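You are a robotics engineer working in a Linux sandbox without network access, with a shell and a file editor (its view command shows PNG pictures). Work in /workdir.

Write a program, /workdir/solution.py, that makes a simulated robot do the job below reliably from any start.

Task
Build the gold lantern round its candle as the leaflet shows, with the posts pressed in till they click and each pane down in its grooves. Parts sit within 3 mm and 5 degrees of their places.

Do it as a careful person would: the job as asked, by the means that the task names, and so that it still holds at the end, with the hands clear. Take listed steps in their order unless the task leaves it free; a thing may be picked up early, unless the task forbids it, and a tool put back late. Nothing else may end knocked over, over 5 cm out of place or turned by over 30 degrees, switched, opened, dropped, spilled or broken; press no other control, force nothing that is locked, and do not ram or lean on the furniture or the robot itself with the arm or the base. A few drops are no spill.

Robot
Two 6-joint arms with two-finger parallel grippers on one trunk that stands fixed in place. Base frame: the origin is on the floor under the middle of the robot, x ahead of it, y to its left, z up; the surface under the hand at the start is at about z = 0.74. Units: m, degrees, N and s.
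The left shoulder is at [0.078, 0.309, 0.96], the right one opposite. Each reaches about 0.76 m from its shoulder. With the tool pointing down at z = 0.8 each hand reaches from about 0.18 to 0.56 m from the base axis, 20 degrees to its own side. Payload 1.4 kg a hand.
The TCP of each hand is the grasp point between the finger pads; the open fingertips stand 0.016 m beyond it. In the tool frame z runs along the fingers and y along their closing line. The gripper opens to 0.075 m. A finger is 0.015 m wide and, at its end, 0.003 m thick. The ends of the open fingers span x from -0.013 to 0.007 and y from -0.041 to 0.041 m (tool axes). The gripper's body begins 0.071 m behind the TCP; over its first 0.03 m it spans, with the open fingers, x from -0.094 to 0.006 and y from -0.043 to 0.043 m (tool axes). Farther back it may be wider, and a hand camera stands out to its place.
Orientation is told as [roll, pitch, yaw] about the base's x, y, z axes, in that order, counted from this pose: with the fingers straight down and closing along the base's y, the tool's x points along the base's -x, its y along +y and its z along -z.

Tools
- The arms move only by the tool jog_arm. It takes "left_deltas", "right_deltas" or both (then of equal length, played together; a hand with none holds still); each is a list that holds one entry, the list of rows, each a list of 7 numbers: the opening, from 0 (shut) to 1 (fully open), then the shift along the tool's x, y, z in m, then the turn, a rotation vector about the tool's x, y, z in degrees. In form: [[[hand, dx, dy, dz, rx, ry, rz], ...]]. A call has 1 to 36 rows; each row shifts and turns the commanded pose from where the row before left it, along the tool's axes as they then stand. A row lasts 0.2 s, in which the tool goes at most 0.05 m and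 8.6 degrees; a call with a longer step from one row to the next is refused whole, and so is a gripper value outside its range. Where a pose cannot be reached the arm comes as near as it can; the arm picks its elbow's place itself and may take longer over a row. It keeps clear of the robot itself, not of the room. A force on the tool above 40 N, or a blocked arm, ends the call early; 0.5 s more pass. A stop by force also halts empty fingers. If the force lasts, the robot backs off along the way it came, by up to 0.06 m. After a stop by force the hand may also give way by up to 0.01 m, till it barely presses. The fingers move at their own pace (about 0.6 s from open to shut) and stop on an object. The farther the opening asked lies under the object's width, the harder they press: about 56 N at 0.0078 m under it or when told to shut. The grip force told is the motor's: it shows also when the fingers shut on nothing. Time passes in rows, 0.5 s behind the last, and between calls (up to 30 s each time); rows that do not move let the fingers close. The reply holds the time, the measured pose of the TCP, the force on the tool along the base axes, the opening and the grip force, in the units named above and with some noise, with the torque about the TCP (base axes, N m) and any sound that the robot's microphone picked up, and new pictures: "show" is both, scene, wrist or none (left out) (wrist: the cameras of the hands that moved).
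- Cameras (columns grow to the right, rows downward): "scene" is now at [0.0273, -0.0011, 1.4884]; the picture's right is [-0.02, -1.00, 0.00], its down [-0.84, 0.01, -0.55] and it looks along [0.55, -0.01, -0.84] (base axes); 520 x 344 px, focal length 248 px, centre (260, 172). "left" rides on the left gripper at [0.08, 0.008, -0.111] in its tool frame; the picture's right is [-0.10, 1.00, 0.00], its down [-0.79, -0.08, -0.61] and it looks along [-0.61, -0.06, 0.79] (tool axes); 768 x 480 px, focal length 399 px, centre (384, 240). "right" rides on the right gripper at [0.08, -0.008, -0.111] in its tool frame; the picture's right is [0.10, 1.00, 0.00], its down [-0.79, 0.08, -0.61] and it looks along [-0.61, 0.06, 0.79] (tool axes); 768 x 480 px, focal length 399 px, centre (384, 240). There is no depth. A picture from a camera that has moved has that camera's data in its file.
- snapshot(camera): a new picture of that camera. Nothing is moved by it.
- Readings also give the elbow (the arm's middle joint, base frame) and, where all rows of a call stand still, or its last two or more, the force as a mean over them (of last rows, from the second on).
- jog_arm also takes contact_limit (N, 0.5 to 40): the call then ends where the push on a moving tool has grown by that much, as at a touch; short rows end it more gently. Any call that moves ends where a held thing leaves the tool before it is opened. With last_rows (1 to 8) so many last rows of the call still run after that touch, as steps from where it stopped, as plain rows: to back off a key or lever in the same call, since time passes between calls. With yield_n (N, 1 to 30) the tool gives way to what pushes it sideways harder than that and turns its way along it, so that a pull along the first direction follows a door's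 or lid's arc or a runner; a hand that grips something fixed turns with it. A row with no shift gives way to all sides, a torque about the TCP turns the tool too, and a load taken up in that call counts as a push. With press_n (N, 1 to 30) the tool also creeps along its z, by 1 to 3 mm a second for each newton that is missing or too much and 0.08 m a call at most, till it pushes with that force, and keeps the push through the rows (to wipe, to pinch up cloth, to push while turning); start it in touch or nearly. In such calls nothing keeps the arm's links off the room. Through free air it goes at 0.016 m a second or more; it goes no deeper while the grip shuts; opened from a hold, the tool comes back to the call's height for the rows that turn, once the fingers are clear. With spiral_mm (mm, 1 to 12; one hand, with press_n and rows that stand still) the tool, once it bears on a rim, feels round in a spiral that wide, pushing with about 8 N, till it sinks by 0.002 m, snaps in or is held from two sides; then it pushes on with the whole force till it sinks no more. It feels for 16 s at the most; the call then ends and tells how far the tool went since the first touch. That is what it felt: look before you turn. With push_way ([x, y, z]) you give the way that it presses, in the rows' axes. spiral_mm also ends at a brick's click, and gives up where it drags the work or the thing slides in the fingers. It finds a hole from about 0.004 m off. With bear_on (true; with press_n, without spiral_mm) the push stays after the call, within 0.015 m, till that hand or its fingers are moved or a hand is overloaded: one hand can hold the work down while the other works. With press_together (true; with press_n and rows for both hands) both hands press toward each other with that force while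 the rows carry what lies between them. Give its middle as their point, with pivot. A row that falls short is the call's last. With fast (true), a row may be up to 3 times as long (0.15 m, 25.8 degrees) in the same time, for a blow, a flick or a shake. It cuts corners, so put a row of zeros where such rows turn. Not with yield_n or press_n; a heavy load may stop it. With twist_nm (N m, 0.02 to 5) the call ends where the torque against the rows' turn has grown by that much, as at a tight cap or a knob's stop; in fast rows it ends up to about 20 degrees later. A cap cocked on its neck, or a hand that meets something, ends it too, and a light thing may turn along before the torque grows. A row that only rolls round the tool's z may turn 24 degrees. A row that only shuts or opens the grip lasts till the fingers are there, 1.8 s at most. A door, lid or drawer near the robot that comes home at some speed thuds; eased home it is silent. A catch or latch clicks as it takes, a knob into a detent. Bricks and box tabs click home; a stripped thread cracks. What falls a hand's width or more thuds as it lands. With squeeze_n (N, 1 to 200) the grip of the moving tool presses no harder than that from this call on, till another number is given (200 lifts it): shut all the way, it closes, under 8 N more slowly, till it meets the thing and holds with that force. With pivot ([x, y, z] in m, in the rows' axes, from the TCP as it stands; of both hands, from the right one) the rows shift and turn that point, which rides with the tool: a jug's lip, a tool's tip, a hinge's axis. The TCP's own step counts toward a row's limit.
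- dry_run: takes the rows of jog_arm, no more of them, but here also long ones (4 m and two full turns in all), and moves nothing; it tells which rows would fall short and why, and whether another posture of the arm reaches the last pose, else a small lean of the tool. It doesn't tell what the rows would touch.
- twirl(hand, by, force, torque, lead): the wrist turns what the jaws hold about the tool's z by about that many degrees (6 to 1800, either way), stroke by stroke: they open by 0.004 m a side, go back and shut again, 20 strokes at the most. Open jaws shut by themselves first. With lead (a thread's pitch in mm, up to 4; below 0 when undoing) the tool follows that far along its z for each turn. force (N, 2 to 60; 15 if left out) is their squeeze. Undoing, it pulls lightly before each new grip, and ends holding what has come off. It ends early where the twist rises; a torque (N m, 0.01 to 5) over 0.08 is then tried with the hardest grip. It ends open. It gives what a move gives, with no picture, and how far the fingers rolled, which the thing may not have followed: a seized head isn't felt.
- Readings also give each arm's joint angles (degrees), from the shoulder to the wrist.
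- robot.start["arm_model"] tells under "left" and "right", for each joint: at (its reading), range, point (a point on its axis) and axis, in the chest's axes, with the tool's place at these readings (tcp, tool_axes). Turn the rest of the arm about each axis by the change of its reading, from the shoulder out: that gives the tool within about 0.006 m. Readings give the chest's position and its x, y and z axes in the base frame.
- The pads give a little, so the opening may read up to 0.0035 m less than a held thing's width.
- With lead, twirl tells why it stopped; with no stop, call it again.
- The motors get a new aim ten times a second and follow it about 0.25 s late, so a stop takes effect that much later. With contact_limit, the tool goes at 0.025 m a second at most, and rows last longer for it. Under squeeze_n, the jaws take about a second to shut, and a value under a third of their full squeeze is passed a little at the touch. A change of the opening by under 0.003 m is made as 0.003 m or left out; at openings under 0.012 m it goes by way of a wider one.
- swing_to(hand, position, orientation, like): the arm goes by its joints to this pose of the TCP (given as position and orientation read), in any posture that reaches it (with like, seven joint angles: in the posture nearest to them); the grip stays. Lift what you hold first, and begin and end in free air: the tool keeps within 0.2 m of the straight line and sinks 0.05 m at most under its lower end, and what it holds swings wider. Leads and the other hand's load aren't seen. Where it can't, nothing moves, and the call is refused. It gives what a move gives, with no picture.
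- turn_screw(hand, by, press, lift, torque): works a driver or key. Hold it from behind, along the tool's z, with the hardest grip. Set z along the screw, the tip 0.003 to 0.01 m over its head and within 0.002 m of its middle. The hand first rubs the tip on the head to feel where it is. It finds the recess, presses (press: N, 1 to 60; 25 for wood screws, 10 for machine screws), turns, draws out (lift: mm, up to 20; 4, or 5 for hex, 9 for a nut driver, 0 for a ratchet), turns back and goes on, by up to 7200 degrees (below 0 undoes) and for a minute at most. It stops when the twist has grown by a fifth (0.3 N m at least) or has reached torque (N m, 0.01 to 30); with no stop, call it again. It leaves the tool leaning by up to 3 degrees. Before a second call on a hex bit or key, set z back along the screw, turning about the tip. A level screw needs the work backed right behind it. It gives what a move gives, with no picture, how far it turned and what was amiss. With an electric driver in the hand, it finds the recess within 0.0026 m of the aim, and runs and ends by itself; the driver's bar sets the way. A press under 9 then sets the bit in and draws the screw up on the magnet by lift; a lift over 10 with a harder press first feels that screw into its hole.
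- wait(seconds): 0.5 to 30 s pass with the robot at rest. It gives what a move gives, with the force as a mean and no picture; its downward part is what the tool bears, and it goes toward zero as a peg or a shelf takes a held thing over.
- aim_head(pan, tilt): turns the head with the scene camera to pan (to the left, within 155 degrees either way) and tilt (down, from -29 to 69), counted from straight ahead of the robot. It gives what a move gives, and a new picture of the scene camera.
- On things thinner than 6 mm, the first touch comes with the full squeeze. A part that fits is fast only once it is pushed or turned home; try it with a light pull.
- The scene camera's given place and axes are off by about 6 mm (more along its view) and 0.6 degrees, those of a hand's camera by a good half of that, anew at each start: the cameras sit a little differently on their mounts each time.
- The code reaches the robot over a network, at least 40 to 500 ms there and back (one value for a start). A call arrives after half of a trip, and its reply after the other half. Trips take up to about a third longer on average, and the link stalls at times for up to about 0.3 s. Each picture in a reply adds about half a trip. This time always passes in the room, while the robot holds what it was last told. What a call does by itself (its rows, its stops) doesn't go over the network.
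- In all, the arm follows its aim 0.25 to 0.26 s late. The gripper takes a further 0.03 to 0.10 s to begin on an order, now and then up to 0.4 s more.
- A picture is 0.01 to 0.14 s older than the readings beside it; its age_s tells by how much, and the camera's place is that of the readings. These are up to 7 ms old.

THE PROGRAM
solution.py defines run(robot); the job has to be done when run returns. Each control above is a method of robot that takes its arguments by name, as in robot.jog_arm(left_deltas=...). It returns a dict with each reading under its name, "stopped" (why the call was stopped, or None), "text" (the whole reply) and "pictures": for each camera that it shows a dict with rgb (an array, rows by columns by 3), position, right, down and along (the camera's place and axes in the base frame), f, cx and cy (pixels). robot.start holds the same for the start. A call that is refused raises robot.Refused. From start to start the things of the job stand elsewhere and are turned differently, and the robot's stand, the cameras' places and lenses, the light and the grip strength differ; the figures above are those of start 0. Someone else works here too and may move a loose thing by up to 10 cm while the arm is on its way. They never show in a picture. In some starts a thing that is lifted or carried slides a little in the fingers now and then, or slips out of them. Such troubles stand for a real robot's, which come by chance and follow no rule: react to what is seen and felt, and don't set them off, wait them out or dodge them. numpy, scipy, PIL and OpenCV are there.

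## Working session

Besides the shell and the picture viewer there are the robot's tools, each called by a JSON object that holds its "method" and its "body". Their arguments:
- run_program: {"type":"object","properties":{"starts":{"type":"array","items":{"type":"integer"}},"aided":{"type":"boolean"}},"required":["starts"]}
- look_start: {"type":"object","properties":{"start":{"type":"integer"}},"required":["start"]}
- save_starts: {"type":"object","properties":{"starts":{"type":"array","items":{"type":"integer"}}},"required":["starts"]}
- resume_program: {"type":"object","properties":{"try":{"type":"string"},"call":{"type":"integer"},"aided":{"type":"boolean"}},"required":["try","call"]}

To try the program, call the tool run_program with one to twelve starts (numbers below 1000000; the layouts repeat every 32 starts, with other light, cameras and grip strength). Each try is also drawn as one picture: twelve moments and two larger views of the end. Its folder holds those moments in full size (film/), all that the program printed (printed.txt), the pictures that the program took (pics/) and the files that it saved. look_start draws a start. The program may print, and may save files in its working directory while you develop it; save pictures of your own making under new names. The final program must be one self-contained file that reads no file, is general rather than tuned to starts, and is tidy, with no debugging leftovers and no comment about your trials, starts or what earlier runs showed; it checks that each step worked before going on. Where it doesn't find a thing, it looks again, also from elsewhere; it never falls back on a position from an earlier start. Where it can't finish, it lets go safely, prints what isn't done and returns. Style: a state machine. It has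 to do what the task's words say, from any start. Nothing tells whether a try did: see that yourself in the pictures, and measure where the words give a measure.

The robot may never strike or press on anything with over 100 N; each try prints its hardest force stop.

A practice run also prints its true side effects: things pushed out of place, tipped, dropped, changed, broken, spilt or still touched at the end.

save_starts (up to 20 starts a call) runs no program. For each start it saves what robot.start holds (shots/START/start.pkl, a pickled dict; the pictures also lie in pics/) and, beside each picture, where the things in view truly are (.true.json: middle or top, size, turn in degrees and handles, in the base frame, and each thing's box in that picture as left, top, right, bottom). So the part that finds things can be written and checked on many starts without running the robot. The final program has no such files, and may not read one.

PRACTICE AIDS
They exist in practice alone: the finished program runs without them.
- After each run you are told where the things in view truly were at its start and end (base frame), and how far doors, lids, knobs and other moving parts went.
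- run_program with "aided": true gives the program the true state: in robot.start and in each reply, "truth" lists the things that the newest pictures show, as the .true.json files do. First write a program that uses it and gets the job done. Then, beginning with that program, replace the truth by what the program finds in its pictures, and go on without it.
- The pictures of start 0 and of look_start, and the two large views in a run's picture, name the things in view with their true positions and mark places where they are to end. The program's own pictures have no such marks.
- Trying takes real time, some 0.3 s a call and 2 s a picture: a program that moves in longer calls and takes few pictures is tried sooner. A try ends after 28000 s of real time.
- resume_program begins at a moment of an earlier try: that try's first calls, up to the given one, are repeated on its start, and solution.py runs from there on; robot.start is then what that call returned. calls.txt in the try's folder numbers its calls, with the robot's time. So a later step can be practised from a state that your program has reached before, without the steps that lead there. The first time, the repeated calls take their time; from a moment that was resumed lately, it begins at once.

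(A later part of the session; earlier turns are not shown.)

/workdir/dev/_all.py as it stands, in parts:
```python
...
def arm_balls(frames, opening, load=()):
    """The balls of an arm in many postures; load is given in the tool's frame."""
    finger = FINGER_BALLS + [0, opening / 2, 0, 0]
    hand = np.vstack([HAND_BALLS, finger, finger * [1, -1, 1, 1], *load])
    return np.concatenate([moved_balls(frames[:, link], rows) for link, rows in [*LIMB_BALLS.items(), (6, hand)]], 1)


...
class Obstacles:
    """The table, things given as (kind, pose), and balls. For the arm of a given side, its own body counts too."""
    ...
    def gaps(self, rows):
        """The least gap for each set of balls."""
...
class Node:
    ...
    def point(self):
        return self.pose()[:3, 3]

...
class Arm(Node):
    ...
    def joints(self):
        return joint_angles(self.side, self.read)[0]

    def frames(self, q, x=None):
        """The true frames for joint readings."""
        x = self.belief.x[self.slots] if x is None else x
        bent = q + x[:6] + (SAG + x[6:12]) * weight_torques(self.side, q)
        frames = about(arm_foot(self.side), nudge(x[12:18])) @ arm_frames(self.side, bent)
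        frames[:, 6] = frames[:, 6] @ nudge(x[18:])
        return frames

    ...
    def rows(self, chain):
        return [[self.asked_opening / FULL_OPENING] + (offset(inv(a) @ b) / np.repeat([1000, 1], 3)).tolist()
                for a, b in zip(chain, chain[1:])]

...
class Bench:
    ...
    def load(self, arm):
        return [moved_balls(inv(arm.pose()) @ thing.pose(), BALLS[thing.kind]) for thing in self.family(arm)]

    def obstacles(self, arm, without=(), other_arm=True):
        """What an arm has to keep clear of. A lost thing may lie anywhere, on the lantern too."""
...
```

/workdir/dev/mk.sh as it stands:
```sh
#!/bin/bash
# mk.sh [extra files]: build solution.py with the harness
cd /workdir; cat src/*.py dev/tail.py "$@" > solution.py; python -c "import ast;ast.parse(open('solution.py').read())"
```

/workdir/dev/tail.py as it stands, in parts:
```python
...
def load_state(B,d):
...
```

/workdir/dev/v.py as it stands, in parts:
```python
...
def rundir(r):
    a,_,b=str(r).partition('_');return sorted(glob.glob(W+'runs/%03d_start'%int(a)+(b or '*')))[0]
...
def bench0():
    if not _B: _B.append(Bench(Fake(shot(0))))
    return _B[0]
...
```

```bash
cd /workdir; sed -n '/^ 200 LOOK/,/^ 222 /p' runs/053_start64/log.txt | cut -c1-130; echo ...; sed -n '/^ 287 LOOK/,/LEFT/p' runs/053_start64/log.txt | cut -c1-130 | grep -v "  miss"; grep -h "was blocked" runs/053*/log.txt | cut -c1-250; grep -l "was blocked" runs/053*/log.txt
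```

```text
 200 LOOK l r base:225/0.89 roof:44/0.91 postB:77/1.00 paneB:107/0.96 candle:32/0.91 post0:171/0.80 post1:26/0.96 post2:201/0.94 p
 201 t230.5 l 3 rows sum [12.4 -0.3 15.8] at [ 277.  -125.8  872.4] F [-0.5, 0.7, 0.0] op 0.0174  ['stops so far: 1'] 
       miss [0.48 0.68 1.23] [ 0.25 -0.3   0.04] lead [ 0.   -0.15 -0.65]
 203 LOOK l r base:229/0.90 roof:43/0.88 postB:78/1.00 paneB:101/0.95 candle:47/0.94 post0:182/0.77 post1:26/0.96 post2:201/0.91 p
 204 t231.7 l 1 rows sum [2.  0.2 2.9] at [ 277.  -126.6  868.4] F [0.8, 0.1, -1.2] op 0.0174  ['stops so far: 1'] 
       miss [ 0.4  -0.21  0.11] [ 0.14 -0.4  -0.04] lead [ 0.11  0.06 -0.75]
 205 t232.5 l 1 rows sum [ 1.4 -0.   1.5] at [ 277.3 -126.6  866.5] F [-1.1, 0.4, -0.6] op 0.0174  ['stops so far: 1'] 
       miss [-0.04 -0.78  0.29] [-0.25  0.1   0.06] lead [ 0.04  0.24 -0.87]
 206 t233.2 l 1 rows sum [ 1.1 -0.2  1.2] at [ 277.5 -126.9  866.1] F [-0.7, 0.4, -1.0] op 0.0174  ['stops so far: 1'] 
       miss [ 0.19 -1.06  1.38] [-0.24  0.1   0.07] lead [-0.13  0.57 -1.54]
 207 t234.0 l 1 rows sum [ 0.6 -0.3  0.4] at [ 276.8 -126.   864.1] F [-0.3, 0.4, -0.9] op 0.0174  ['stops so far: 1'] 
       miss [-0.77  0.73 -0.67] [0.32 0.29 0.03] lead [ 0.02  0.45 -1.17]
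 208 t234.8 l 1 rows sum [-0.3  0.2 -0.2] at [ 277.3 -127.1  863.6] F [0.6, -0.7, 0.1] op 0.0174  ['stops so far: 1'] 
       miss [ 0.13 -0.9  -1.17] [-0.04  0.05  0.07] lead [-0.09  0.86 -0.58]
 209 t235.6 l 1 rows sum [-0.1 -0.2 -0.7] at [ 277.3 -127.1  863.6] F [0.6, -0.7, -1.4] op 0.0174  ['stops so far: 1'] 
       miss [ 0.03 -0.86 -1.17] [-0.02  0.13  0.02] lead [-0.2   1.28  0.02]
 210 t236.4 l 1 rows sum [-0.1 -0.2 -0.7] at [ 277.2 -125.3  861.9] F [-1.8, 0.7, -1.0] op 0.0174  ['stops so far: 1'] 
       miss [-0.12  1.13 -2.85] [0.1  0.18 0.16] lead [-0.27  0.77  1.46]
 211 t237.2 l 1 rows sum [-1.3  0.  -0.8] at [ 275.9 -126.1  862.5] F [-1.0, 1.4, -2.0] op 0.0174  ['stops so far: 1'] 
       miss [-1.5   0.53 -2.28] [0.22 0.24 0.  ] lead [0.28 0.68 2.63]
 212 t237.9 l 1 rows sum [-0.7  0.6 -0.9] at [ 277.1 -125.   862.7] F [1.2, -1.1, -1.1] op 0.0174  ['stops so far: 1'] 
       miss [-0.16  1.61 -2.07] [ 0.19  0.15 -0.23] lead [0.23 0.06 3.68]
 213 t238.7 l 1 rows sum [-1.1  0.1 -0.5] at [ 276.7 -126.   863.6] F [0.6, 0.2, -0.8] op 0.0174  ['stops so far: 1'] 
       miss [-0.55  0.62 -1.19] [ 0.2   0.16 -0.23] lead [ 0.37 -0.06  4.29]
     settle 8 calls, left [ 0.67 -0.5  -1.19 -0.16 -0.2  -0.23]
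 214 t239.5 l 1 rows sum [0.8 0.1 1.2] at [ 276.6 -126.2  863.7] F [-0.2, 1.6, -0.2] op 0.0174  ['stops so far: 1'] 
       miss [-0.64  0.44  0.9 ] [ 0.2   0.16 -0.23] lead [ 0.55 -0.08  3.86]
 215 t240.3 l 1 rows sum [1.8 0.1 2.3] at [ 278.2 -126.7  862.6] F [-1.5, 1.7, 0.0] op 0.0174  ['stops so far: 1'] 
       miss [ 1.37 -0.62  2.32] [-0.16 -0.08  0.11] lead [-0.06  0.08  2.71]
 216 t241.1 l 1 rows sum [ 2.5 -0.8  3.3] at [ 276.5 -126.3  861.6] F [0.3, -0.1, 1.3] op 0.0174  ['stops so far: 1'] 
       miss [-0.4  -0.02  4.31] [-0.04 -0.02  0.05] lead [0.17 0.04 0.54]
 217 t241.8 l 1 rows sum [3.8 0.  4.9] at [ 276.3 -126.4  861.3] F [1.2, 1.4, 5.8] op 0.0174  ['stops so far: 1'] 
       miss [-0.62 -0.25  8.02] [-0.13  0.    0.15] lead [ 0.49  0.04 -3.46]
 218 t242.6 l 1 rows sum [-4.8 -0.5 -5.8] at [ 275.8 -126.4  861.6] F [-0.7, 0.2, -0.3] op 0.0174  ['stops so far: 1'] 
 219 t243.6 l 2 rows sum [-5.9  0.9 -8.1] at [ 274.9 -125.5  864.6] F [-0.2, 1.0, -1.6] op 0.0174  ['stops so far: 1'] 
       miss [-2.39  1.68 -6.74] [0.55 0.25 0.16] lead [ 1.   -0.43  3.4 ]
 221 LOOK l r base:223/0.89 roof:43/0.93 postB:75/1.00 paneB:106/0.92 candle:56/0.95 post0:184/0.73 post1:27/0.93 post2:202/0.93 p
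 222 t244.9 l 1 rows sum [-1.6  0.6  0.1] at [ 276.6 -126.5  867.5] F [-1.9, 1.5, -1.2] op 0.0174  ['stops so far: 1'] 
...
 287 LOOK l r base:219/0.89 roof:44/0.93 postB:77/1.00 paneB:103/0.95 candle:43/0.95 post0:180/0.80 post1:28/0.96 post2:202/0.92 p
 288 t310.4 l 1 rows sum [3.2 0.6 2.6] at [ 275.7 -127.9  868.5] F [1.5, -1.6, -0.8] op 0.0174  ['stops so far: 1'] 
 289 t311.2 l 1 rows sum [1.9 0.2 1.3] at [ 278.2 -127.   866.1] F [0.8, -0.3, -0.4] op 0.0174  ['stops so far: 1'] 
 290 t311.9 l 1 rows sum [ 0.8 -0.9  1.2] at [ 277.  -127.2  864.8] F [0.3, -0.2, -0.5] op 0.0174  ['stops so far: 1'] 
     settle 1 calls, left [-0.78  0.39  0.17  0.02  0.17  0.13]
 291 t312.8 l 1 rows sum [ 1.4 -0.3  1.6] at [ 276.3 -126.2  862.1] F [-1.5, 1.0, -1.2] op 0.0174  ['stops so far: 1'] 
 292 t313.5 l 1 rows sum [1.2 0.1 1.9] at [ 276.2 -126.6  861.7] F [-0.7, 0.8, 0.3] op 0.0174  ['stops so far: 1'] 
 293 t314.3 l 1 rows sum [2.3 0.1 3. ] at [ 276.5 -126.5  856.2] F [0.2, 0.3, -1.1] op 0.0174  ['stops so far: 1'] 
 294 t315.1 l 1 rows sum [ 2.1 -0.1  2.9] at [ 276.6 -126.6  853. ] F [0.8, -0.3, -0.4] op 0.0174  ['stops so far: 1'] 
 295 t315.9 l 1 rows sum [ 1.1 -0.1  1.6] at [ 275.9 -126.8  851.9] F [-1.4, 1.4, 1.2] op 0.0174  ['stops so far: 1'] 
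 297 t318.2 l 8 rows sum [ 39.7 -18.5  13.2] at [ 276.1 -126.   850.6] F [-0.4, 1.2, 6.9] op 0.0174  ['stops so far: 1'] 
 299 t319.6 l 4 rows sum [20.3 -8.9  7.5] at [ 275.6 -125.2  849.8] F [0.2, 0.2, 12.7] op 0.0174  ['stops so far: 1'] 
 301 t321.1 l 4 rows sum [19.9 -8.7  7.6] at [ 274.8 -123.9  848.4] F [-0.6, 1.5, 14.6] op 0.0174  ['stops so far: 1'] 
 303 t322.6 l 4 rows sum [19.5 -8.5  7.7] at [ 275.3 -123.   847.6] F [0.7, 1.1, 18.7] op 0.0174  ['stops so far: 1'] 
 305 t324.1 l 4 rows sum [19.1 -8.3  7.8] at [ 273.2 -120.9  844.3] F [-0.2, 0.2, 20.6] op 0.0174  ['heard: snap', 'stops so far: 
 306 t327.8 l 16 rows sum [-118.    50.7  -47.8] at [ 276.6 -126.   851. ] F [-1.0, 2.5, -1.4] op 0.0174  ['stops so far: 1'] 
 307 t328.6 l 1 rows sum [ 3.9 -0.7  1. ] at [ 276.3 -126.2  850.9] F [-0.8, 2.9, -0.6] op 0.0174  ['stops so far: 1'] 
 308 t329.8 l 2 rows sum [0. 0. 0.] at [ 276.6 -126.9  851. ] F [0.7, -0.9, 0.8] op 0.0424  ['stops so far: 1'] 
 309 t331.5 l 5 rows sum [  0.5   0.6 -54.4] at [284.5 -95.2 892. ] F [-0.1, -0.8, -0.6] op 0.0424  ['stops so far: 1'] 
 311 LOOK l r base:211/0.90 roof:48/0.92 postB:73/1.00 paneB:102/0.98 candle:54/0.98 post0:187/0.85 post1:37/0.92 post2:243/0.91 p
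   LEFT post2 left [ 0.55 -1.03  0.88 -0.12 -0.3  -0.03] [ 0.19 -0.12  0.73  0.13 -0.04 -0.16]
 112 t129.5 l 4 rows sum [15.2 -7.3 12.7] at [ 369.2 -146.4  853.5] F [1.0, 0.3, 3.5] op 0.0174 stopped in row 4 (left hand): the arm was blocked; the commanded pose is now the measured one ['heard: snap', 'stops so far: 1', 'stopped in row 4 (left h
runs/053_start64/log.txt
```

```bash
cd /workdir; dev/mk.sh; cp -r src old/s057
```

```text
(no output)
```

{"method": "run_program", "body": {"starts": [76,77,78,79,80,81,82,83,84,85,86,87]}}

```text
start 76: the program ran to its end; ended at 660 s after 552 calls; force stops 0; side effects: none; picture: runs/057_start76/film.png
truly, at the start (base frame, m): lantern base middle [0.357, 0.056, 0.754], turned -171.0 degrees; lantern candle middle [0.228, -0.136, 0.78], turned 118.0 degrees; lantern roof middle [0.252, 0.285, 0.776], turned 164.0 degrees; trellis pane middle [0.285, -0.279, 0.804], turned -86.0 degrees; trellis pane middle [0.335, -0.275, 0.804], turned -86.0 degrees; trellis pane middle [0.384, -0.271, 0.804], turned -86.0 degrees; trellis pane middle [0.434, -0.267, 0.804], turned -86.0 degrees; lantern post middle [0.431, 0.376, 0.813], turned -100.0 degrees; lantern post middle [0.421, 0.316, 0.813], turned -100.0 degrees; lantern post middle [0.41, 0.257, 0.813], turned -100.0 degrees; lantern post middle [0.4, 0.198, 0.813], turned -100.0 degrees; post block middle [0.415, 0.287, 0.75], turned -100.0 degrees; slotted block middle [0.359, -0.273, 0.753], turned -86.0 degrees; lantern leaflet middle [0.641, 0.05, 0.873], turned -74.0 degrees
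truly, at the end (base frame, m): lantern base middle [0.324, -0.051, 0.754], turned -177.0 degrees; lantern roof middle [0.324, -0.051, 0.908], turned -177.0 degrees; trellis pane middle [0.277, -0.054, 0.818], turned -87.0 degrees; lantern post middle [0.274, -0.006, 0.814], turned 93.0 degrees; lantern post middle [0.37, -0.001, 0.814], turned -87.0 degrees; lantern post middle [0.279, -0.102, 0.814], turned -87.0 degrees; slotted block middle [0.359, -0.273, 0.753], turned -86.0 degrees; post block middle [0.415, 0.287, 0.75], turned -100.0 degrees; large crystal ball middle [0.41, -0.575, 0.757], turned -90.0 degrees; crystal drop middle [0.49, -0.605, 0.776], turned -90.0 degrees; small crystal ball middle [0.41, -0.66, 0.755], turned -90.0 degrees; crystal drop middle [0.49, -0.655, 0.776], turned -90.0 degrees; cross arm middle [0.275, -0.725, 0.761], turned -90.0 degrees; drop block middle [0.49, -0.68, 0.766], turned -90.0 degrees; crystal drop middle [0.49, -0.705, 0.776], turned -90.0 degrees
50 site_base Trouble: the base is not seen where it should be
The base has slipped out of the fingers.
The lantern is built.
calls 552 pics 141 real s 733 cpu 58

start 77: the program ran to its end; ended at 537 s after 497 calls; force stops 0; side effects: none; picture: runs/057_start77/film.png
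truly, at the start (base frame, m): lantern base middle [0.321, -0.185, 0.754], turned 135.0 degrees; lantern candle middle [0.51, -0.165, 0.78], turned 15.0 degrees; lantern roof middle [0.253, 0.055, 0.776], turned -3.0 degrees; trellis pane middle [0.352, -0.437, 0.804], turned -72.0 degrees; trellis pane middle [0.399, -0.422, 0.804], turned -72.0 degrees; trellis pane middle [0.447, -0.407, 0.804], turned -72.0 degrees; trellis pane middle [0.495, -0.391, 0.804], turned -72.0 degrees; lantern post middle [0.474, 0.258, 0.813], turned -119.0 degrees; lantern post middle [0.445, 0.206, 0.813], turned -119.0 degrees; lantern post middle [0.416, 0.153, 0.813], turned -119.0 degrees; lantern post middle [0.387, 0.101, 0.813], turned -119.0 degrees; post block middle [0.431, 0.179, 0.75], turned -119.0 degrees; slotted block middle [0.423, -0.414, 0.753], turned -72.0 degrees; large crystal ball middle [0.41, -0.675, 0.757], turned -90.0 degrees; cross arm middle [0.275, -0.825, 0.761], turned -90.0 degrees; small crystal ball middle [0.41, -0.76, 0.755], turned -90.0 degrees
truly, at the end (base frame, m): lantern base middle [0.324, -0.137, 0.754], turned -178.0 degrees; lantern candle middle [0.323, -0.137, 0.8], turned 19.0 degrees; lantern roof middle [0.324, -0.138, 0.908], turned -88.0 degrees; trellis pane middle [0.372, -0.135, 0.818], turned 93.0 degrees; trellis pane middle [0.321, -0.089, 0.818], turned 2.0 degrees; trellis pane middle [0.325, -0.185, 0.818], turned 2.0 degrees; trellis pane middle [0.276, -0.139, 0.818], turned 92.0 degrees; lantern post middle [0.274, -0.091, 0.814], turned 93.0 degrees; lantern post middle [0.37, -0.087, 0.814], turned -177.0 degrees; lantern post middle [0.278, -0.187, 0.814], turned 92.0 degrees; lantern post middle [0.374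, -0.183, 0.814], turned -88.0 degrees; slotted block middle [0.423, -0.414, 0.753], turned -72.0 degrees; post block middle [0.431, 0.18, 0.75], turned -119.0 degrees; large crystal ball middle [0.41, -0.675, 0.757], turned -90.0 degrees; crystal drop middle [0.49, -0.705, 0.776], turned -90.0 degrees
The lantern is built.
calls 497 pics 125 real s 624 cpu 36

start 78: the program ran to its end; ended at 724 s after 491 calls; force stops 0; side effects: none; picture: runs/057_start78/film.png
truly, at the start (base frame, m): lantern base middle [0.462, -0.145, 0.754], turned 138.0 degrees; lantern candle middle [0.529, 0.029, 0.78], turned 32.0 degrees; lantern roof middle [0.313, 0.156, 0.776], turned -152.0 degrees; trellis pane middle [0.24, -0.336, 0.804], turned -95.0 degrees; trellis pane middle [0.29, -0.341, 0.804], turned -96.0 degrees; trellis pane middle [0.339, -0.346, 0.804], turned -96.0 degrees; trellis pane middle [0.389, -0.351, 0.804], turned -96.0 degrees; lantern post middle [0.556, 0.303, 0.813], turned -91.0 degrees; lantern post middle [0.555, 0.243, 0.813], turned -91.0 degrees; lantern post middle [0.554, 0.183, 0.813], turned -91.0 degrees; lantern post middle [0.553, 0.123, 0.813], turned -91.0 degrees; slotted block middle [0.315, -0.344, 0.753], turned -96.0 degrees; post block middle [0.555, 0.213, 0.75], turned -91.0 degrees
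truly, at the end (base frame, m): lantern base middle [0.325, -0.046, 0.754], turned -177.0 degrees; lantern roof middle [0.326, -0.045, 0.908], turned -177.0 degrees; trellis pane middle [0.277, -0.048, 0.818], turned 93.0 degrees; lantern post middle [0.28, -0.096, 0.814], turned -177.0 degrees; lantern post middle [0.275, 0.0, 0.814], turned -177.0 degrees; slotted block middle [0.315, -0.344, 0.753], turned -96.0 degrees; post block middle [0.554, 0.213, 0.75], turned -91.0 degrees; large crystal ball middle [0.46, -0.675, 0.757], turned -90.0 degrees
The lantern is built.
calls 491 pics 126 real s 782 cpu 46

start 79: the program ran to its end; ended at 665 s after 487 calls; force stops 0; side effects: none; picture: runs/057_start79/film.png
truly, at the start (base frame, m): lantern base middle [0.43, -0.104, 0.754], turned 148.0 degrees; lantern candle middle [0.272, -0.213, 0.78], turned 62.0 degrees; lantern roof middle [0.297, 0.158, 0.776], turned -30.0 degrees; trellis pane middle [0.354, -0.412, 0.804], turned -72.0 degrees; trellis pane middle [0.402, -0.397, 0.804], turned -72.0 degrees; trellis pane middle [0.449, -0.382, 0.804], turned -72.0 degrees; trellis pane middle [0.497, -0.366, 0.804], turned -72.0 degrees; lantern post middle [0.516, 0.259, 0.813], turned -109.0 degrees; lantern post middle [0.497, 0.202, 0.813], turned -109.0 degrees; lantern post middle [0.477, 0.145, 0.813], turned -109.0 degrees; lantern post middle [0.458, 0.088, 0.813], turned -109.0 degrees; slotted block middle [0.426, -0.389, 0.753], turned -72.0 degrees; post block middle [0.487, 0.173, 0.75], turned -109.0 degrees
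truly, at the end (base frame, m): lantern base middle [0.32, -0.05, 0.754], turned -176.0 degrees; lantern roof middle [0.319, -0.051, 0.908], turned 4.0 degrees; trellis pane middle [0.272, -0.053, 0.818], turned 93.0 degrees; lantern post middle [0.269, -0.005, 0.814], turned -177.0 degrees; lantern post middle [0.275, -0.101, 0.814], turned -177.0 degrees; slotted block middle [0.426, -0.389, 0.753], turned -72.0 degrees; post block middle [0.486, 0.174, 0.75], turned -109.0 degrees; large crystal ball middle [0.46, -0.675, 0.757], turned -90.0 degrees
The lantern is built.
calls 487 pics 126 real s 704 cpu 39

start 80: the program ran to its end; ended at 680 s after 570 calls; force stops 0; side effects: none; picture: runs/057_start80/film.png
truly, at the start (base frame, m): lantern base middle [0.331, -0.047, 0.754], turned 120.0 degrees; lantern candle middle [0.518, -0.061, 0.78], turned -109.0 degrees; lantern roof middle [0.311, 0.175, 0.776], turned -67.0 degrees; trellis pane middle [0.423, -0.335, 0.804], turned -110.0 degrees; trellis pane middle [0.47, -0.352, 0.804], turned -110.0 degrees; trellis pane middle [0.517, -0.37, 0.804], turned -110.0 degrees; trellis pane middle [0.563, -0.387, 0.804], turned -110.0 degrees; lantern post middle [0.538, 0.235, 0.813], turned -83.0 degrees; lantern post middle [0.545, 0.175, 0.813], turned -83.0 degrees; lantern post middle [0.552, 0.116, 0.813], turned -83.0 degrees; lantern post middle [0.559, 0.056, 0.813], turned -83.0 degrees; large crystal ball middle [0.46, -0.625, 0.757], turned -90.0 degrees; slotted block middle [0.493, -0.361, 0.753], turned -110.0 degrees; cross arm middle [0.325, -0.775, 0.761], turned -90.0 degrees; small crystal ball middle [0.46, -0.71, 0.755], turned -90.0 degrees; large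 crystal ball middle [0.455, -0.795, 0.757], turned -90.0 degrees
truly, at the end (base frame, m): lantern base middle [0.36, -0.051, 0.754], turned 93.0 degrees; lantern roof middle [0.36, -0.051, 0.908], turned -177.0 degrees; trellis pane middle [0.313, -0.053, 0.818], turned -87.0 degrees; lantern post middle [0.411, -0.096, 0.814], turned -87.0 degrees; lantern post middle [0.315, -0.102, 0.814], turned -176.0 degrees; lantern post middle [0.31, -0.006, 0.814], turned -177.0 degrees; slotted block middle [0.46, -0.345, 0.753], turned -111.0 degrees; large crystal ball middle [0.46, -0.625, 0.757], turned -90.0 degrees; crystal drop middle [0.54, -0.655, 0.776], turned -90.0 degrees
The lantern is built.
calls 570 pics 135 real s 764 cpu 44

start 81: the program ran to its end; ended at 703 s after 588 calls; force stops 0; side effects: none; picture: runs/057_start81/film.png
truly, at the start (base frame, m): lantern base middle [0.452, -0.073, 0.754], turned -122.0 degrees; lantern candle middle [0.507, 0.149, 0.78], turned 38.0 degrees; lantern roof middle [0.36, 0.329, 0.776], turned -41.0 degrees; trellis pane middle [0.442, -0.258, 0.804], turned -107.0 degrees; trellis pane middle [0.49, -0.273, 0.804], turned -107.0 degrees; trellis pane middle [0.538, -0.287, 0.804], turned -107.0 degrees; trellis pane middle [0.585, -0.301, 0.804], turned -107.0 degrees; lantern post middle [0.548, 0.406, 0.813], turned -95.0 degrees; lantern post middle [0.542, 0.346, 0.813], turned -95.0 degrees; lantern post middle [0.537, 0.287, 0.813], turned -95.0 degrees; lantern post middle [0.531, 0.227, 0.813], turned -95.0 degrees; large crystal ball middle [0.51, -0.575, 0.757], turned -90.0 degrees; post block middle [0.539, 0.316, 0.75], turned -95.0 degrees; cross arm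 middle [0.375, -0.725, 0.761], turned -90.0 degrees; slotted block middle [0.514, -0.28, 0.753], turned -107.0 degrees; small crystal ball middle [0.51, -0.66, 0.755], turned -90.0 degrees
truly, at the end (base frame, m): lantern base middle [0.358, -0.051, 0.754], turned -86.0 degrees; lantern roof middle [0.358, -0.052, 0.908], turned -86.0 degrees; trellis pane middle [0.31, -0.054, 0.818], turned -86.0 degrees; trellis pane middle [0.361, -0.098, 0.818], turned -176.0 degrees; lantern post middle [0.409, -0.096, 0.814], turned -176.0 degrees; lantern post middle [0.313, -0.102, 0.814], turned -176.0 degrees; lantern post middle [0.307, -0.006, 0.814], turned -176.0 degrees; slotted block middle [0.504, -0.272, 0.753], turned -106.0 degrees; post block middle [0.539, 0.317, 0.75], turned -96.0 degrees; large crystal ball middle [0.51, -0.575, 0.757], turned -90.0 degrees; cross arm middle [0.375, -0.725, 0.761], turned -90.0 degrees; small crystal ball middle [0.51, -0.66, 0.755], turned -90.0 degrees; crystal drop middle [0.59, -0.605, 0.776], turned -90.0 degrees
485 set_pane Trouble: the pane block is not seen where it should be
The lantern is built.
calls 588 pics 143 real s 773 cpu 52

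start 82: the program ran to its end; ended at 1051 s after 682 calls; force stops 0; side effects: none; picture: runs/057_start82/film.png
truly, at the start (base frame, m): lantern base middle [0.374, -0.245, 0.754], turned -86.0 degrees; lantern candle middle [0.529, -0.142, 0.78], turned -114.0 degrees; lantern roof middle [0.389, 0.032, 0.776], turned 130.0 degrees; trellis pane middle [0.419, -0.448, 0.804], turned -80.0 degrees; trellis pane middle [0.469, -0.439, 0.804], turned -80.0 degrees; trellis pane middle [0.518, -0.43, 0.804], turned -80.0 degrees; trellis pane middle [0.567, -0.421, 0.804], turned -80.0 degrees; lantern post middle [0.532, 0.216, 0.813], turned -80.0 degrees; lantern post middle [0.543, 0.157, 0.813], turned -80.0 degrees; lantern post middle [0.554, 0.098, 0.813], turned -80.0 degrees; lantern post middle [0.565, 0.039, 0.813], turned -80.0 degrees; slotted block middle [0.493, -0.434, 0.753], turned -80.0 degrees; post block middle [0.549, 0.128, 0.75], turned -80.0 degrees
truly, at the end (base frame, m): lantern base middle [0.319, -0.163, 0.754], turned -102.0 degrees; lantern candle middle [0.319, -0.163, 0.8], turned -95.0 degrees; lantern roof middle [0.32, -0.164, 0.908], turned 168.0 degrees; trellis pane middle [0.329, -0.116, 0.818], turned -12.0 degrees; trellis pane middle [0.366, -0.173, 0.818], turned 78.0 degrees; trellis pane middle [0.309, -0.21, 0.818], turned -12.0 degrees; trellis pane middle [0.272, -0.153, 0.818], turned 78.0 degrees; lantern post middle [0.262, -0.2, 0.814], turned 168.0 degrees; lantern post middle [0.376, -0.126, 0.814], turned -102.0 degrees; lantern post middle [0.282, -0.106, 0.814], turned 168.0 degrees; lantern post middle [0.356, -0.22, 0.814], turned -12.0 degrees; slotted block middle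 [0.493, -0.434, 0.753], turned -80.0 degrees; post block middle [0.548, 0.128, 0.75], turned -80.0 degrees
260 set_pane Trouble: the right arm did not get there: stopped in row 16 (right hand): the held thing left the tool; the commanded pose is now the measured one
The pane has slipped out of the fingers.
The lantern is built.
calls 682 pics 156 real s 1022 cpu 62

start 83: the program ran to its end; ended at 758 s after 656 calls; force stops 0; side effects: none; picture: runs/057_start83/film.png
truly, at the start (base frame, m): lantern base middle [0.47, -0.143, 0.754], turned -163.0 degrees; lantern candle middle [0.343, -0.092, 0.78], turned -98.0 degrees; lantern roof middle [0.377, 0.17, 0.776], turned 136.0 degrees; trellis pane middle [0.25, -0.436, 0.804], turned -82.0 degrees; trellis pane middle [0.3, -0.429, 0.804], turned -82.0 degrees; trellis pane middle [0.349, -0.422, 0.804], turned -82.0 degrees; trellis pane middle [0.399, -0.415, 0.804], turned -82.0 degrees; lantern post middle [0.558, 0.245, 0.813], turned -84.0 degrees; lantern post middle [0.564, 0.185, 0.813], turned -84.0 degrees; lantern post middle [0.571, 0.125, 0.813], turned -84.0 degrees; lantern post middle [0.577, 0.066, 0.813], turned -84.0 degrees; slotted block middle [0.324, -0.425, 0.753], turned -82.0 degrees; post block middle [0.568, 0.155, 0.75], turned -84.0 degrees
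truly, at the end (base frame, m): lantern base middle [0.356, -0.051, 0.754], turned -177.0 degrees; lantern roof middle [0.356, -0.051, 0.908], turned 93.0 degrees; trellis pane middle [0.359, -0.099, 0.818], turned 4.0 degrees; trellis pane middle [0.308, -0.054, 0.818], turned 94.0 degrees; lantern post middle [0.407, -0.096, 0.814], turned -87.0 degrees; lantern post middle [0.311, -0.102, 0.814], turned -177.0 degrees; lantern post middle [0.306, -0.006, 0.814], turned -177.0 degrees; slotted block middle [0.324, -0.425, 0.753], turned -82.0 degrees; post block middle [0.568, 0.155, 0.75], turned -84.0 degrees
120 set_post Trouble: the left arm did not get there: stopped in row 4 (left hand): the held thing left the tool; the commanded pose is now the measured one
The post has slipped out of the fingers.
163 set_post Trouble: the left arm did not get there: stopped in row 5 (left hand): the held thing left the tool; the commanded pose is now the measured one
The post has slipped out of the fingers.
The lantern is built.
calls 656 pics 176 real s 838 cpu 112

start 84: the program ran to its end; ended at 563 s after 486 calls; force stops 0; side effects: none; picture: runs/057_start84/film.png
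truly, at the start (base frame, m): lantern base middle [0.399, -0.06, 0.754], turned -70.0 degrees; lantern candle middle [0.364, -0.25, 0.78], turned 3.0 degrees; lantern roof middle [0.314, 0.154, 0.776], turned -155.0 degrees; trellis pane middle [0.328, -0.428, 0.804], turned -80.0 degrees; trellis pane middle [0.377, -0.419, 0.804], turned -80.0 degrees; trellis pane middle [0.426, -0.41, 0.804], turned -80.0 degrees; trellis pane middle [0.475, -0.401, 0.804], turned -80.0 degrees; lantern post middle [0.536, 0.19, 0.813], turned -84.0 degrees; lantern post middle [0.542, 0.131, 0.813], turned -84.0 degrees; lantern post middle [0.549, 0.071, 0.813], turned -84.0 degrees; lantern post middle [0.555, 0.011, 0.813], turned -84.0 degrees; slotted block middle [0.401, -0.415, 0.753], turned -80.0 degrees; large crystal ball middle [0.46, -0.675, 0.757], turned -90.0 degrees; cross arm middle [0.325, -0.825, 0.761], turned -90.0 degrees; small crystal ball middle [0.46, -0.76, 0.755], turned -90.0 degrees
truly, at the end (base frame, m): lantern base middle [0.323, -0.073, 0.754], turned -102.0 degrees; lantern roof middle [0.322, -0.074, 0.908], turned 78.0 degrees; trellis pane middle [0.276, -0.063, 0.818], turned 78.0 degrees; lantern post middle [0.36, -0.13, 0.814], turned 168.0 degrees; lantern post middle [0.38, -0.037, 0.814], turned 168.0 degrees; lantern post middle [0.266, -0.11, 0.814], turned 168.0 degrees; lantern post middle [0.286, -0.016, 0.814], turned 168.0 degrees; slotted block middle [0.401, -0.415, 0.753], turned -80.0 degrees; large crystal ball middle [0.46, -0.675, 0.757], turned -90.0 degrees
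The lantern is built.
calls 486 pics 126 real s 635 cpu 38

start 85: the program ran to its end; ended at 74 s after 42 calls; force stops 0; side effects: none; picture: runs/057_start85/film.png
truly, at the start (base frame, m): lantern base middle [0.404, -0.073, 0.754], turned 6.0 degrees; lantern candle middle [0.263, -0.151, 0.78], turned 152.0 degrees; lantern roof middle [0.34, 0.284, 0.776], turned 99.0 degrees; trellis pane middle [0.392, -0.278, 0.804], turned -76.0 degrees; trellis pane middle [0.44, -0.266, 0.804], turned -76.0 degrees; trellis pane middle [0.489, -0.254, 0.804], turned -76.0 degrees; trellis pane middle [0.537, -0.242, 0.804], turned -76.0 degrees; lantern post middle [0.558, 0.445, 0.813], turned -100.0 degrees; lantern post middle [0.548, 0.386, 0.813], turned -100.0 degrees; lantern post middle [0.537, 0.327, 0.813], turned -100.0 degrees; lantern post middle [0.527, 0.268, 0.813], turned -100.0 degrees; slotted block middle [0.464, -0.26, 0.753], turned -76.0 degrees; post block middle [0.543, 0.357, 0.75], turned -100.0 degrees
truly, at the end (base frame, m): lantern base middle [0.355, -0.03, 0.754], turned 4.0 degrees; lantern candle middle [0.263, -0.151, 0.78], turned 152.0 degrees; lantern roof middle [0.34, 0.284, 0.776], turned 99.0 degrees; trellis pane middle [0.392, -0.278, 0.804], turned -76.0 degrees; trellis pane middle [0.44, -0.266, 0.804], turned -76.0 degrees; trellis pane middle [0.489, -0.254, 0.804], turned -76.0 degrees; trellis pane middle [0.537, -0.242, 0.804], turned -76.0 degrees; lantern post middle [0.558, 0.445, 0.813], turned -100.0 degrees; lantern post middle [0.548, 0.386, 0.813], turned -100.0 degrees; slotted block middle [0.464, -0.26, 0.753], turned -76.0 degrees; large crystal ball middle [0.46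, -0.525, 0.757], turned -90.0 degrees; lantern leaflet middle [0.723, 0.095, 0.873], turned -91.0 degrees; crystal drop middle [0.54, -0.555, 0.776], turned -90.0 degrees; small crystal ball middle [0.46, -0.61, 0.755], turned -90.0 degrees; cross arm middle [0.325, -0.675, 0.761], turned -90.0 degrees; drop block middle [0.54, -0.63, 0.766], turned -90.0 degrees
38 site_base Trouble: the left arm was halted: stopped in row 3 (left hand): the held thing left the tool; the commanded pose is now the measured one
The base has slipped out of the fingers.
42 find Trouble: the left arm has no free way
42 find Trouble: the left arm has no free way
42 find Trouble: the left arm has no free way
42 find Trouble: the left arm has no free way
42 find Trouble: the left arm has no free way
42 find Trouble: the left arm has no free way
42 find Trouble: the left arm has no free way
42 find Trouble: the left arm has no free way
42 find Trouble: the left arm has no free way
Trouble: the left arm has no free way
Not done: candle (1), post (4), pane (4), roof (1)
calls 42 pics 15 real s 153 cpu 68

start 86: the program ran to its end; ended at 543 s after 493 calls; force stops 0; side effects: none; picture: runs/057_start86/film.png
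truly, at the start (base frame, m): lantern base middle [0.465, 0.027, 0.754], turned 105.0 degrees; lantern candle middle [0.297, 0.013, 0.78], turned 81.0 degrees; lantern roof middle [0.336, 0.433, 0.776], turned -152.0 degrees; trellis pane middle [0.311, -0.2, 0.804], turned -92.0 degrees; trellis pane middle [0.361, -0.201, 0.804], turned -92.0 degrees; trellis pane middle [0.411, -0.203, 0.804], turned -92.0 degrees; trellis pane middle [0.461, -0.204, 0.804], turned -92.0 degrees; lantern post middle [0.566, 0.374, 0.813], turned -85.0 degrees; lantern post middle [0.571, 0.315, 0.813], turned -85.0 degrees; lantern post middle [0.577, 0.255, 0.813], turned -85.0 degrees; lantern post middle [0.582, 0.195, 0.813], turned -85.0 degrees; large crystal ball middle [0.46, -0.575, 0.757], turned -90.0 degrees; slotted block middle [0.386, -0.202, 0.753], turned -92.0 degrees; small crystal ball middle [0.46, -0.66, 0.755], turned -90.0 degrees; cross arm middle [0.325, -0.725, 0.761], turned -90.0 degrees; crystal drop middle [0.54, -0.655, 0.776], turned -90.0 degrees
truly, at the end (base frame, m): lantern base middle [0.321, -0.026, 0.754], turned 94.0 degrees; lantern roof middle [0.32, -0.025, 0.908], turned 94.0 degrees; trellis pane middle [0.273, -0.028, 0.818], turned -86.0 degrees; trellis pane middle [0.318, 0.022, 0.818], turned -176.0 degrees; lantern post middle [0.276, -0.077, 0.814], turned -176.0 degrees; lantern post middle [0.365, 0.026, 0.814], turned -87.0 degrees; lantern post middle [0.269, 0.019, 0.814], turned -176.0 degrees; slotted block middle [0.386, -0.202, 0.753], turned -92.0 degrees; large crystal ball middle [0.46, -0.575, 0.757], turned -90.0 degrees; crystal drop middle [0.54, -0.605, 0.776], turned -90.0 degrees; small crystal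 ball middle [0.46, -0.66, 0.755], turned -90.0 degrees; post block middle [0.574, 0.285, 0.75], turned -85.0 degrees; cross arm middle [0.325, -0.725, 0.761], turned -90.0 degrees; crystal drop middle [0.54, -0.655, 0.776], turned -90.0 degrees
The lantern is built.
calls 493 pics 126 real s 631 cpu 41

start 87: the program ran to its end; ended at 569 s after 504 calls; force stops 0; side effects: none; picture: runs/057_start87/film.png
truly, at the start (base frame, m): lantern base middle [0.546, -0.131, 0.754], turned -24.0 degrees; lantern candle middle [0.513, 0.045, 0.78], turned 97.0 degrees; lantern roof middle [0.378, 0.138, 0.776], turned 12.0 degrees; trellis pane middle [0.379, -0.32, 0.804], turned -123.0 degrees; trellis pane middle [0.421, -0.347, 0.804], turned -123.0 degrees; trellis pane middle [0.463, -0.374, 0.804], turned -123.0 degrees; trellis pane middle [0.505, -0.401, 0.804], turned -123.0 degrees; lantern post middle [0.559, 0.369, 0.813], turned -88.0 degrees; lantern post middle [0.561, 0.309, 0.813], turned -88.0 degrees; lantern post middle [0.563, 0.249, 0.813], turned -88.0 degrees; lantern post middle [0.565, 0.19, 0.813], turned -88.0 degrees; slotted block middle [0.442, -0.36, 0.753], turned -123.0 degrees; large crystal ball middle [0.51, -0.625, 0.757], turned -90.0 degrees; cross arm middle [0.375, -0.775, 0.761], turned -90.0 degrees; small crystal ball middle [0.51, -0.71, 0.755], turned -90.0 degrees; post block middle [0.562, 0.279, 0.75], turned -88.0 degrees
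truly, at the end (base frame, m): lantern base middle [0.328, -0.07, 0.754], turned 93.0 degrees; lantern roof middle [0.327, -0.071, 0.908], turned -87.0 degrees; trellis pane middle [0.279, -0.072, 0.818], turned -87.0 degrees; trellis pane middle [0.33, -0.118, 0.818], turned -178.0 degrees; trellis pane middle [0.326, -0.022, 0.818], turned -177.0 degrees; lantern post middle [0.378, -0.116, 0.814], turned -177.0 degrees; lantern post middle [0.282, -0.121, 0.814], turned -177.0 degrees; lantern post middle [0.373, -0.02, 0.814], turned -86.0 degrees; lantern post middle [0.278, -0.025, 0.814], turned -177.0 degrees; slotted block middle [0.442, -0.36, 0.753], turned -123.0 degrees; post block middle [0.562, 0.279, 0.75], turned -88.0 degrees; large crystal ball middle [0.51, -0.625, 0.757], turned -90.0 degrees
The lantern is built.
calls 504 pics 126 real s 643 cpu 42
```

```bash
cd /workdir; grep -v "   miss" runs/057_start85/log.txt | sed -n '/^  3[3-9] /,+14p' | cut -c1-150 | head -18; cd dev; cat > g2.py <<'EOF'
from v import *
d,pl,name=pickle.load(open(rundir('57_85')+'/state_042.pkl','rb'));B=bench0();load_state(B,d)
a=B.left;ob=B.obstacles(a);rows=arm_balls(a.frames(a.joints()),a.opening)[0]
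print(a.point(),a.joints(),ob.floor)
for k,T in ob.things:
    g=Obstacles([(k,T)],table=False).gaps(rows[:,None]);
    if g.min()<.04: print(k,g.min(),g.argmin())
print('floor',(rows[:,2]-rows[:,3]).min()-ob.floor)
EOF
python g2.py
```

```text
  33 t63.5 l 2 rows sum [0. 0. 0.] at [402.  -82.1 782.1] F [1.5, -2.3, 2.4] op 0.0496   
  34 t65.6 l 7 rows sum [-11.8 -16.  -35.8] at [403.3 -83.1 787.7] F [3.7, -3.9, -7.2] op 0.0496   
     settle 1 calls, left [-0.81 -1.15  2.6   0.27 -0.21 -0.1 ]
  35 LOOK l base:217/0.92 paneB:45/1.00 pane1:7/1.00 pane2:55/0.87 pane3:55/0.76   0.1s
  36 t67.2 l 3 rows sum [17.4 18.  -1.3] at [383.  -65.7 786.8] F [1.8, -1.9, -6.9] op 0.0496   
  37 t68.5 l 3 rows sum [18.1 18.4 -3.1] at [362.8 -51.6 786.1] F [1.6, -1.0, -6.7] op 0.0496   
  38 t69.9 l 3 rows sum [17.9 19.1 -3.9] at [352.2 -44.5 812.2] F [1.2, -1.1, 0.5] op 0.0014 stopped in row 3 (left hand): the held thing left the too
  38 t TROUBLE Trouble('the left arm was halted: stopped in row 3 (left hand): the held thing left the tool; the commanded pose is now the measured on
  38 t STATE recover
  39 t71.2 l 2 rows sum [0. 0. 0.] at [352.6 -44.1 812. ] F [-0.6, 0.0, 0.5] op 0.021   
  40 t72.4 l 3 rows sum [ -0.7  -0.4 -19.7] at [349.5 -42.  828.1] F [2.7, -2.1, -0.7] op 0.021   
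  41 t73.3 r 1 rows sum [-2.3  0.6  1.2] at [ 279.9 -397.1 1025.6] F [-0.8, -0.6, -0.1] op 0.075   
  41 t STATE find
  42 t TROUBLE Trouble('the left arm has no free way')
  42 t STATE recover
[ 0.35 -0.03  0.83] [47.22 40.68 83.64 44.92 95.39 53.19] 0.855
heap -0.0946129585890318 62
floor -0.04633916625107071
```

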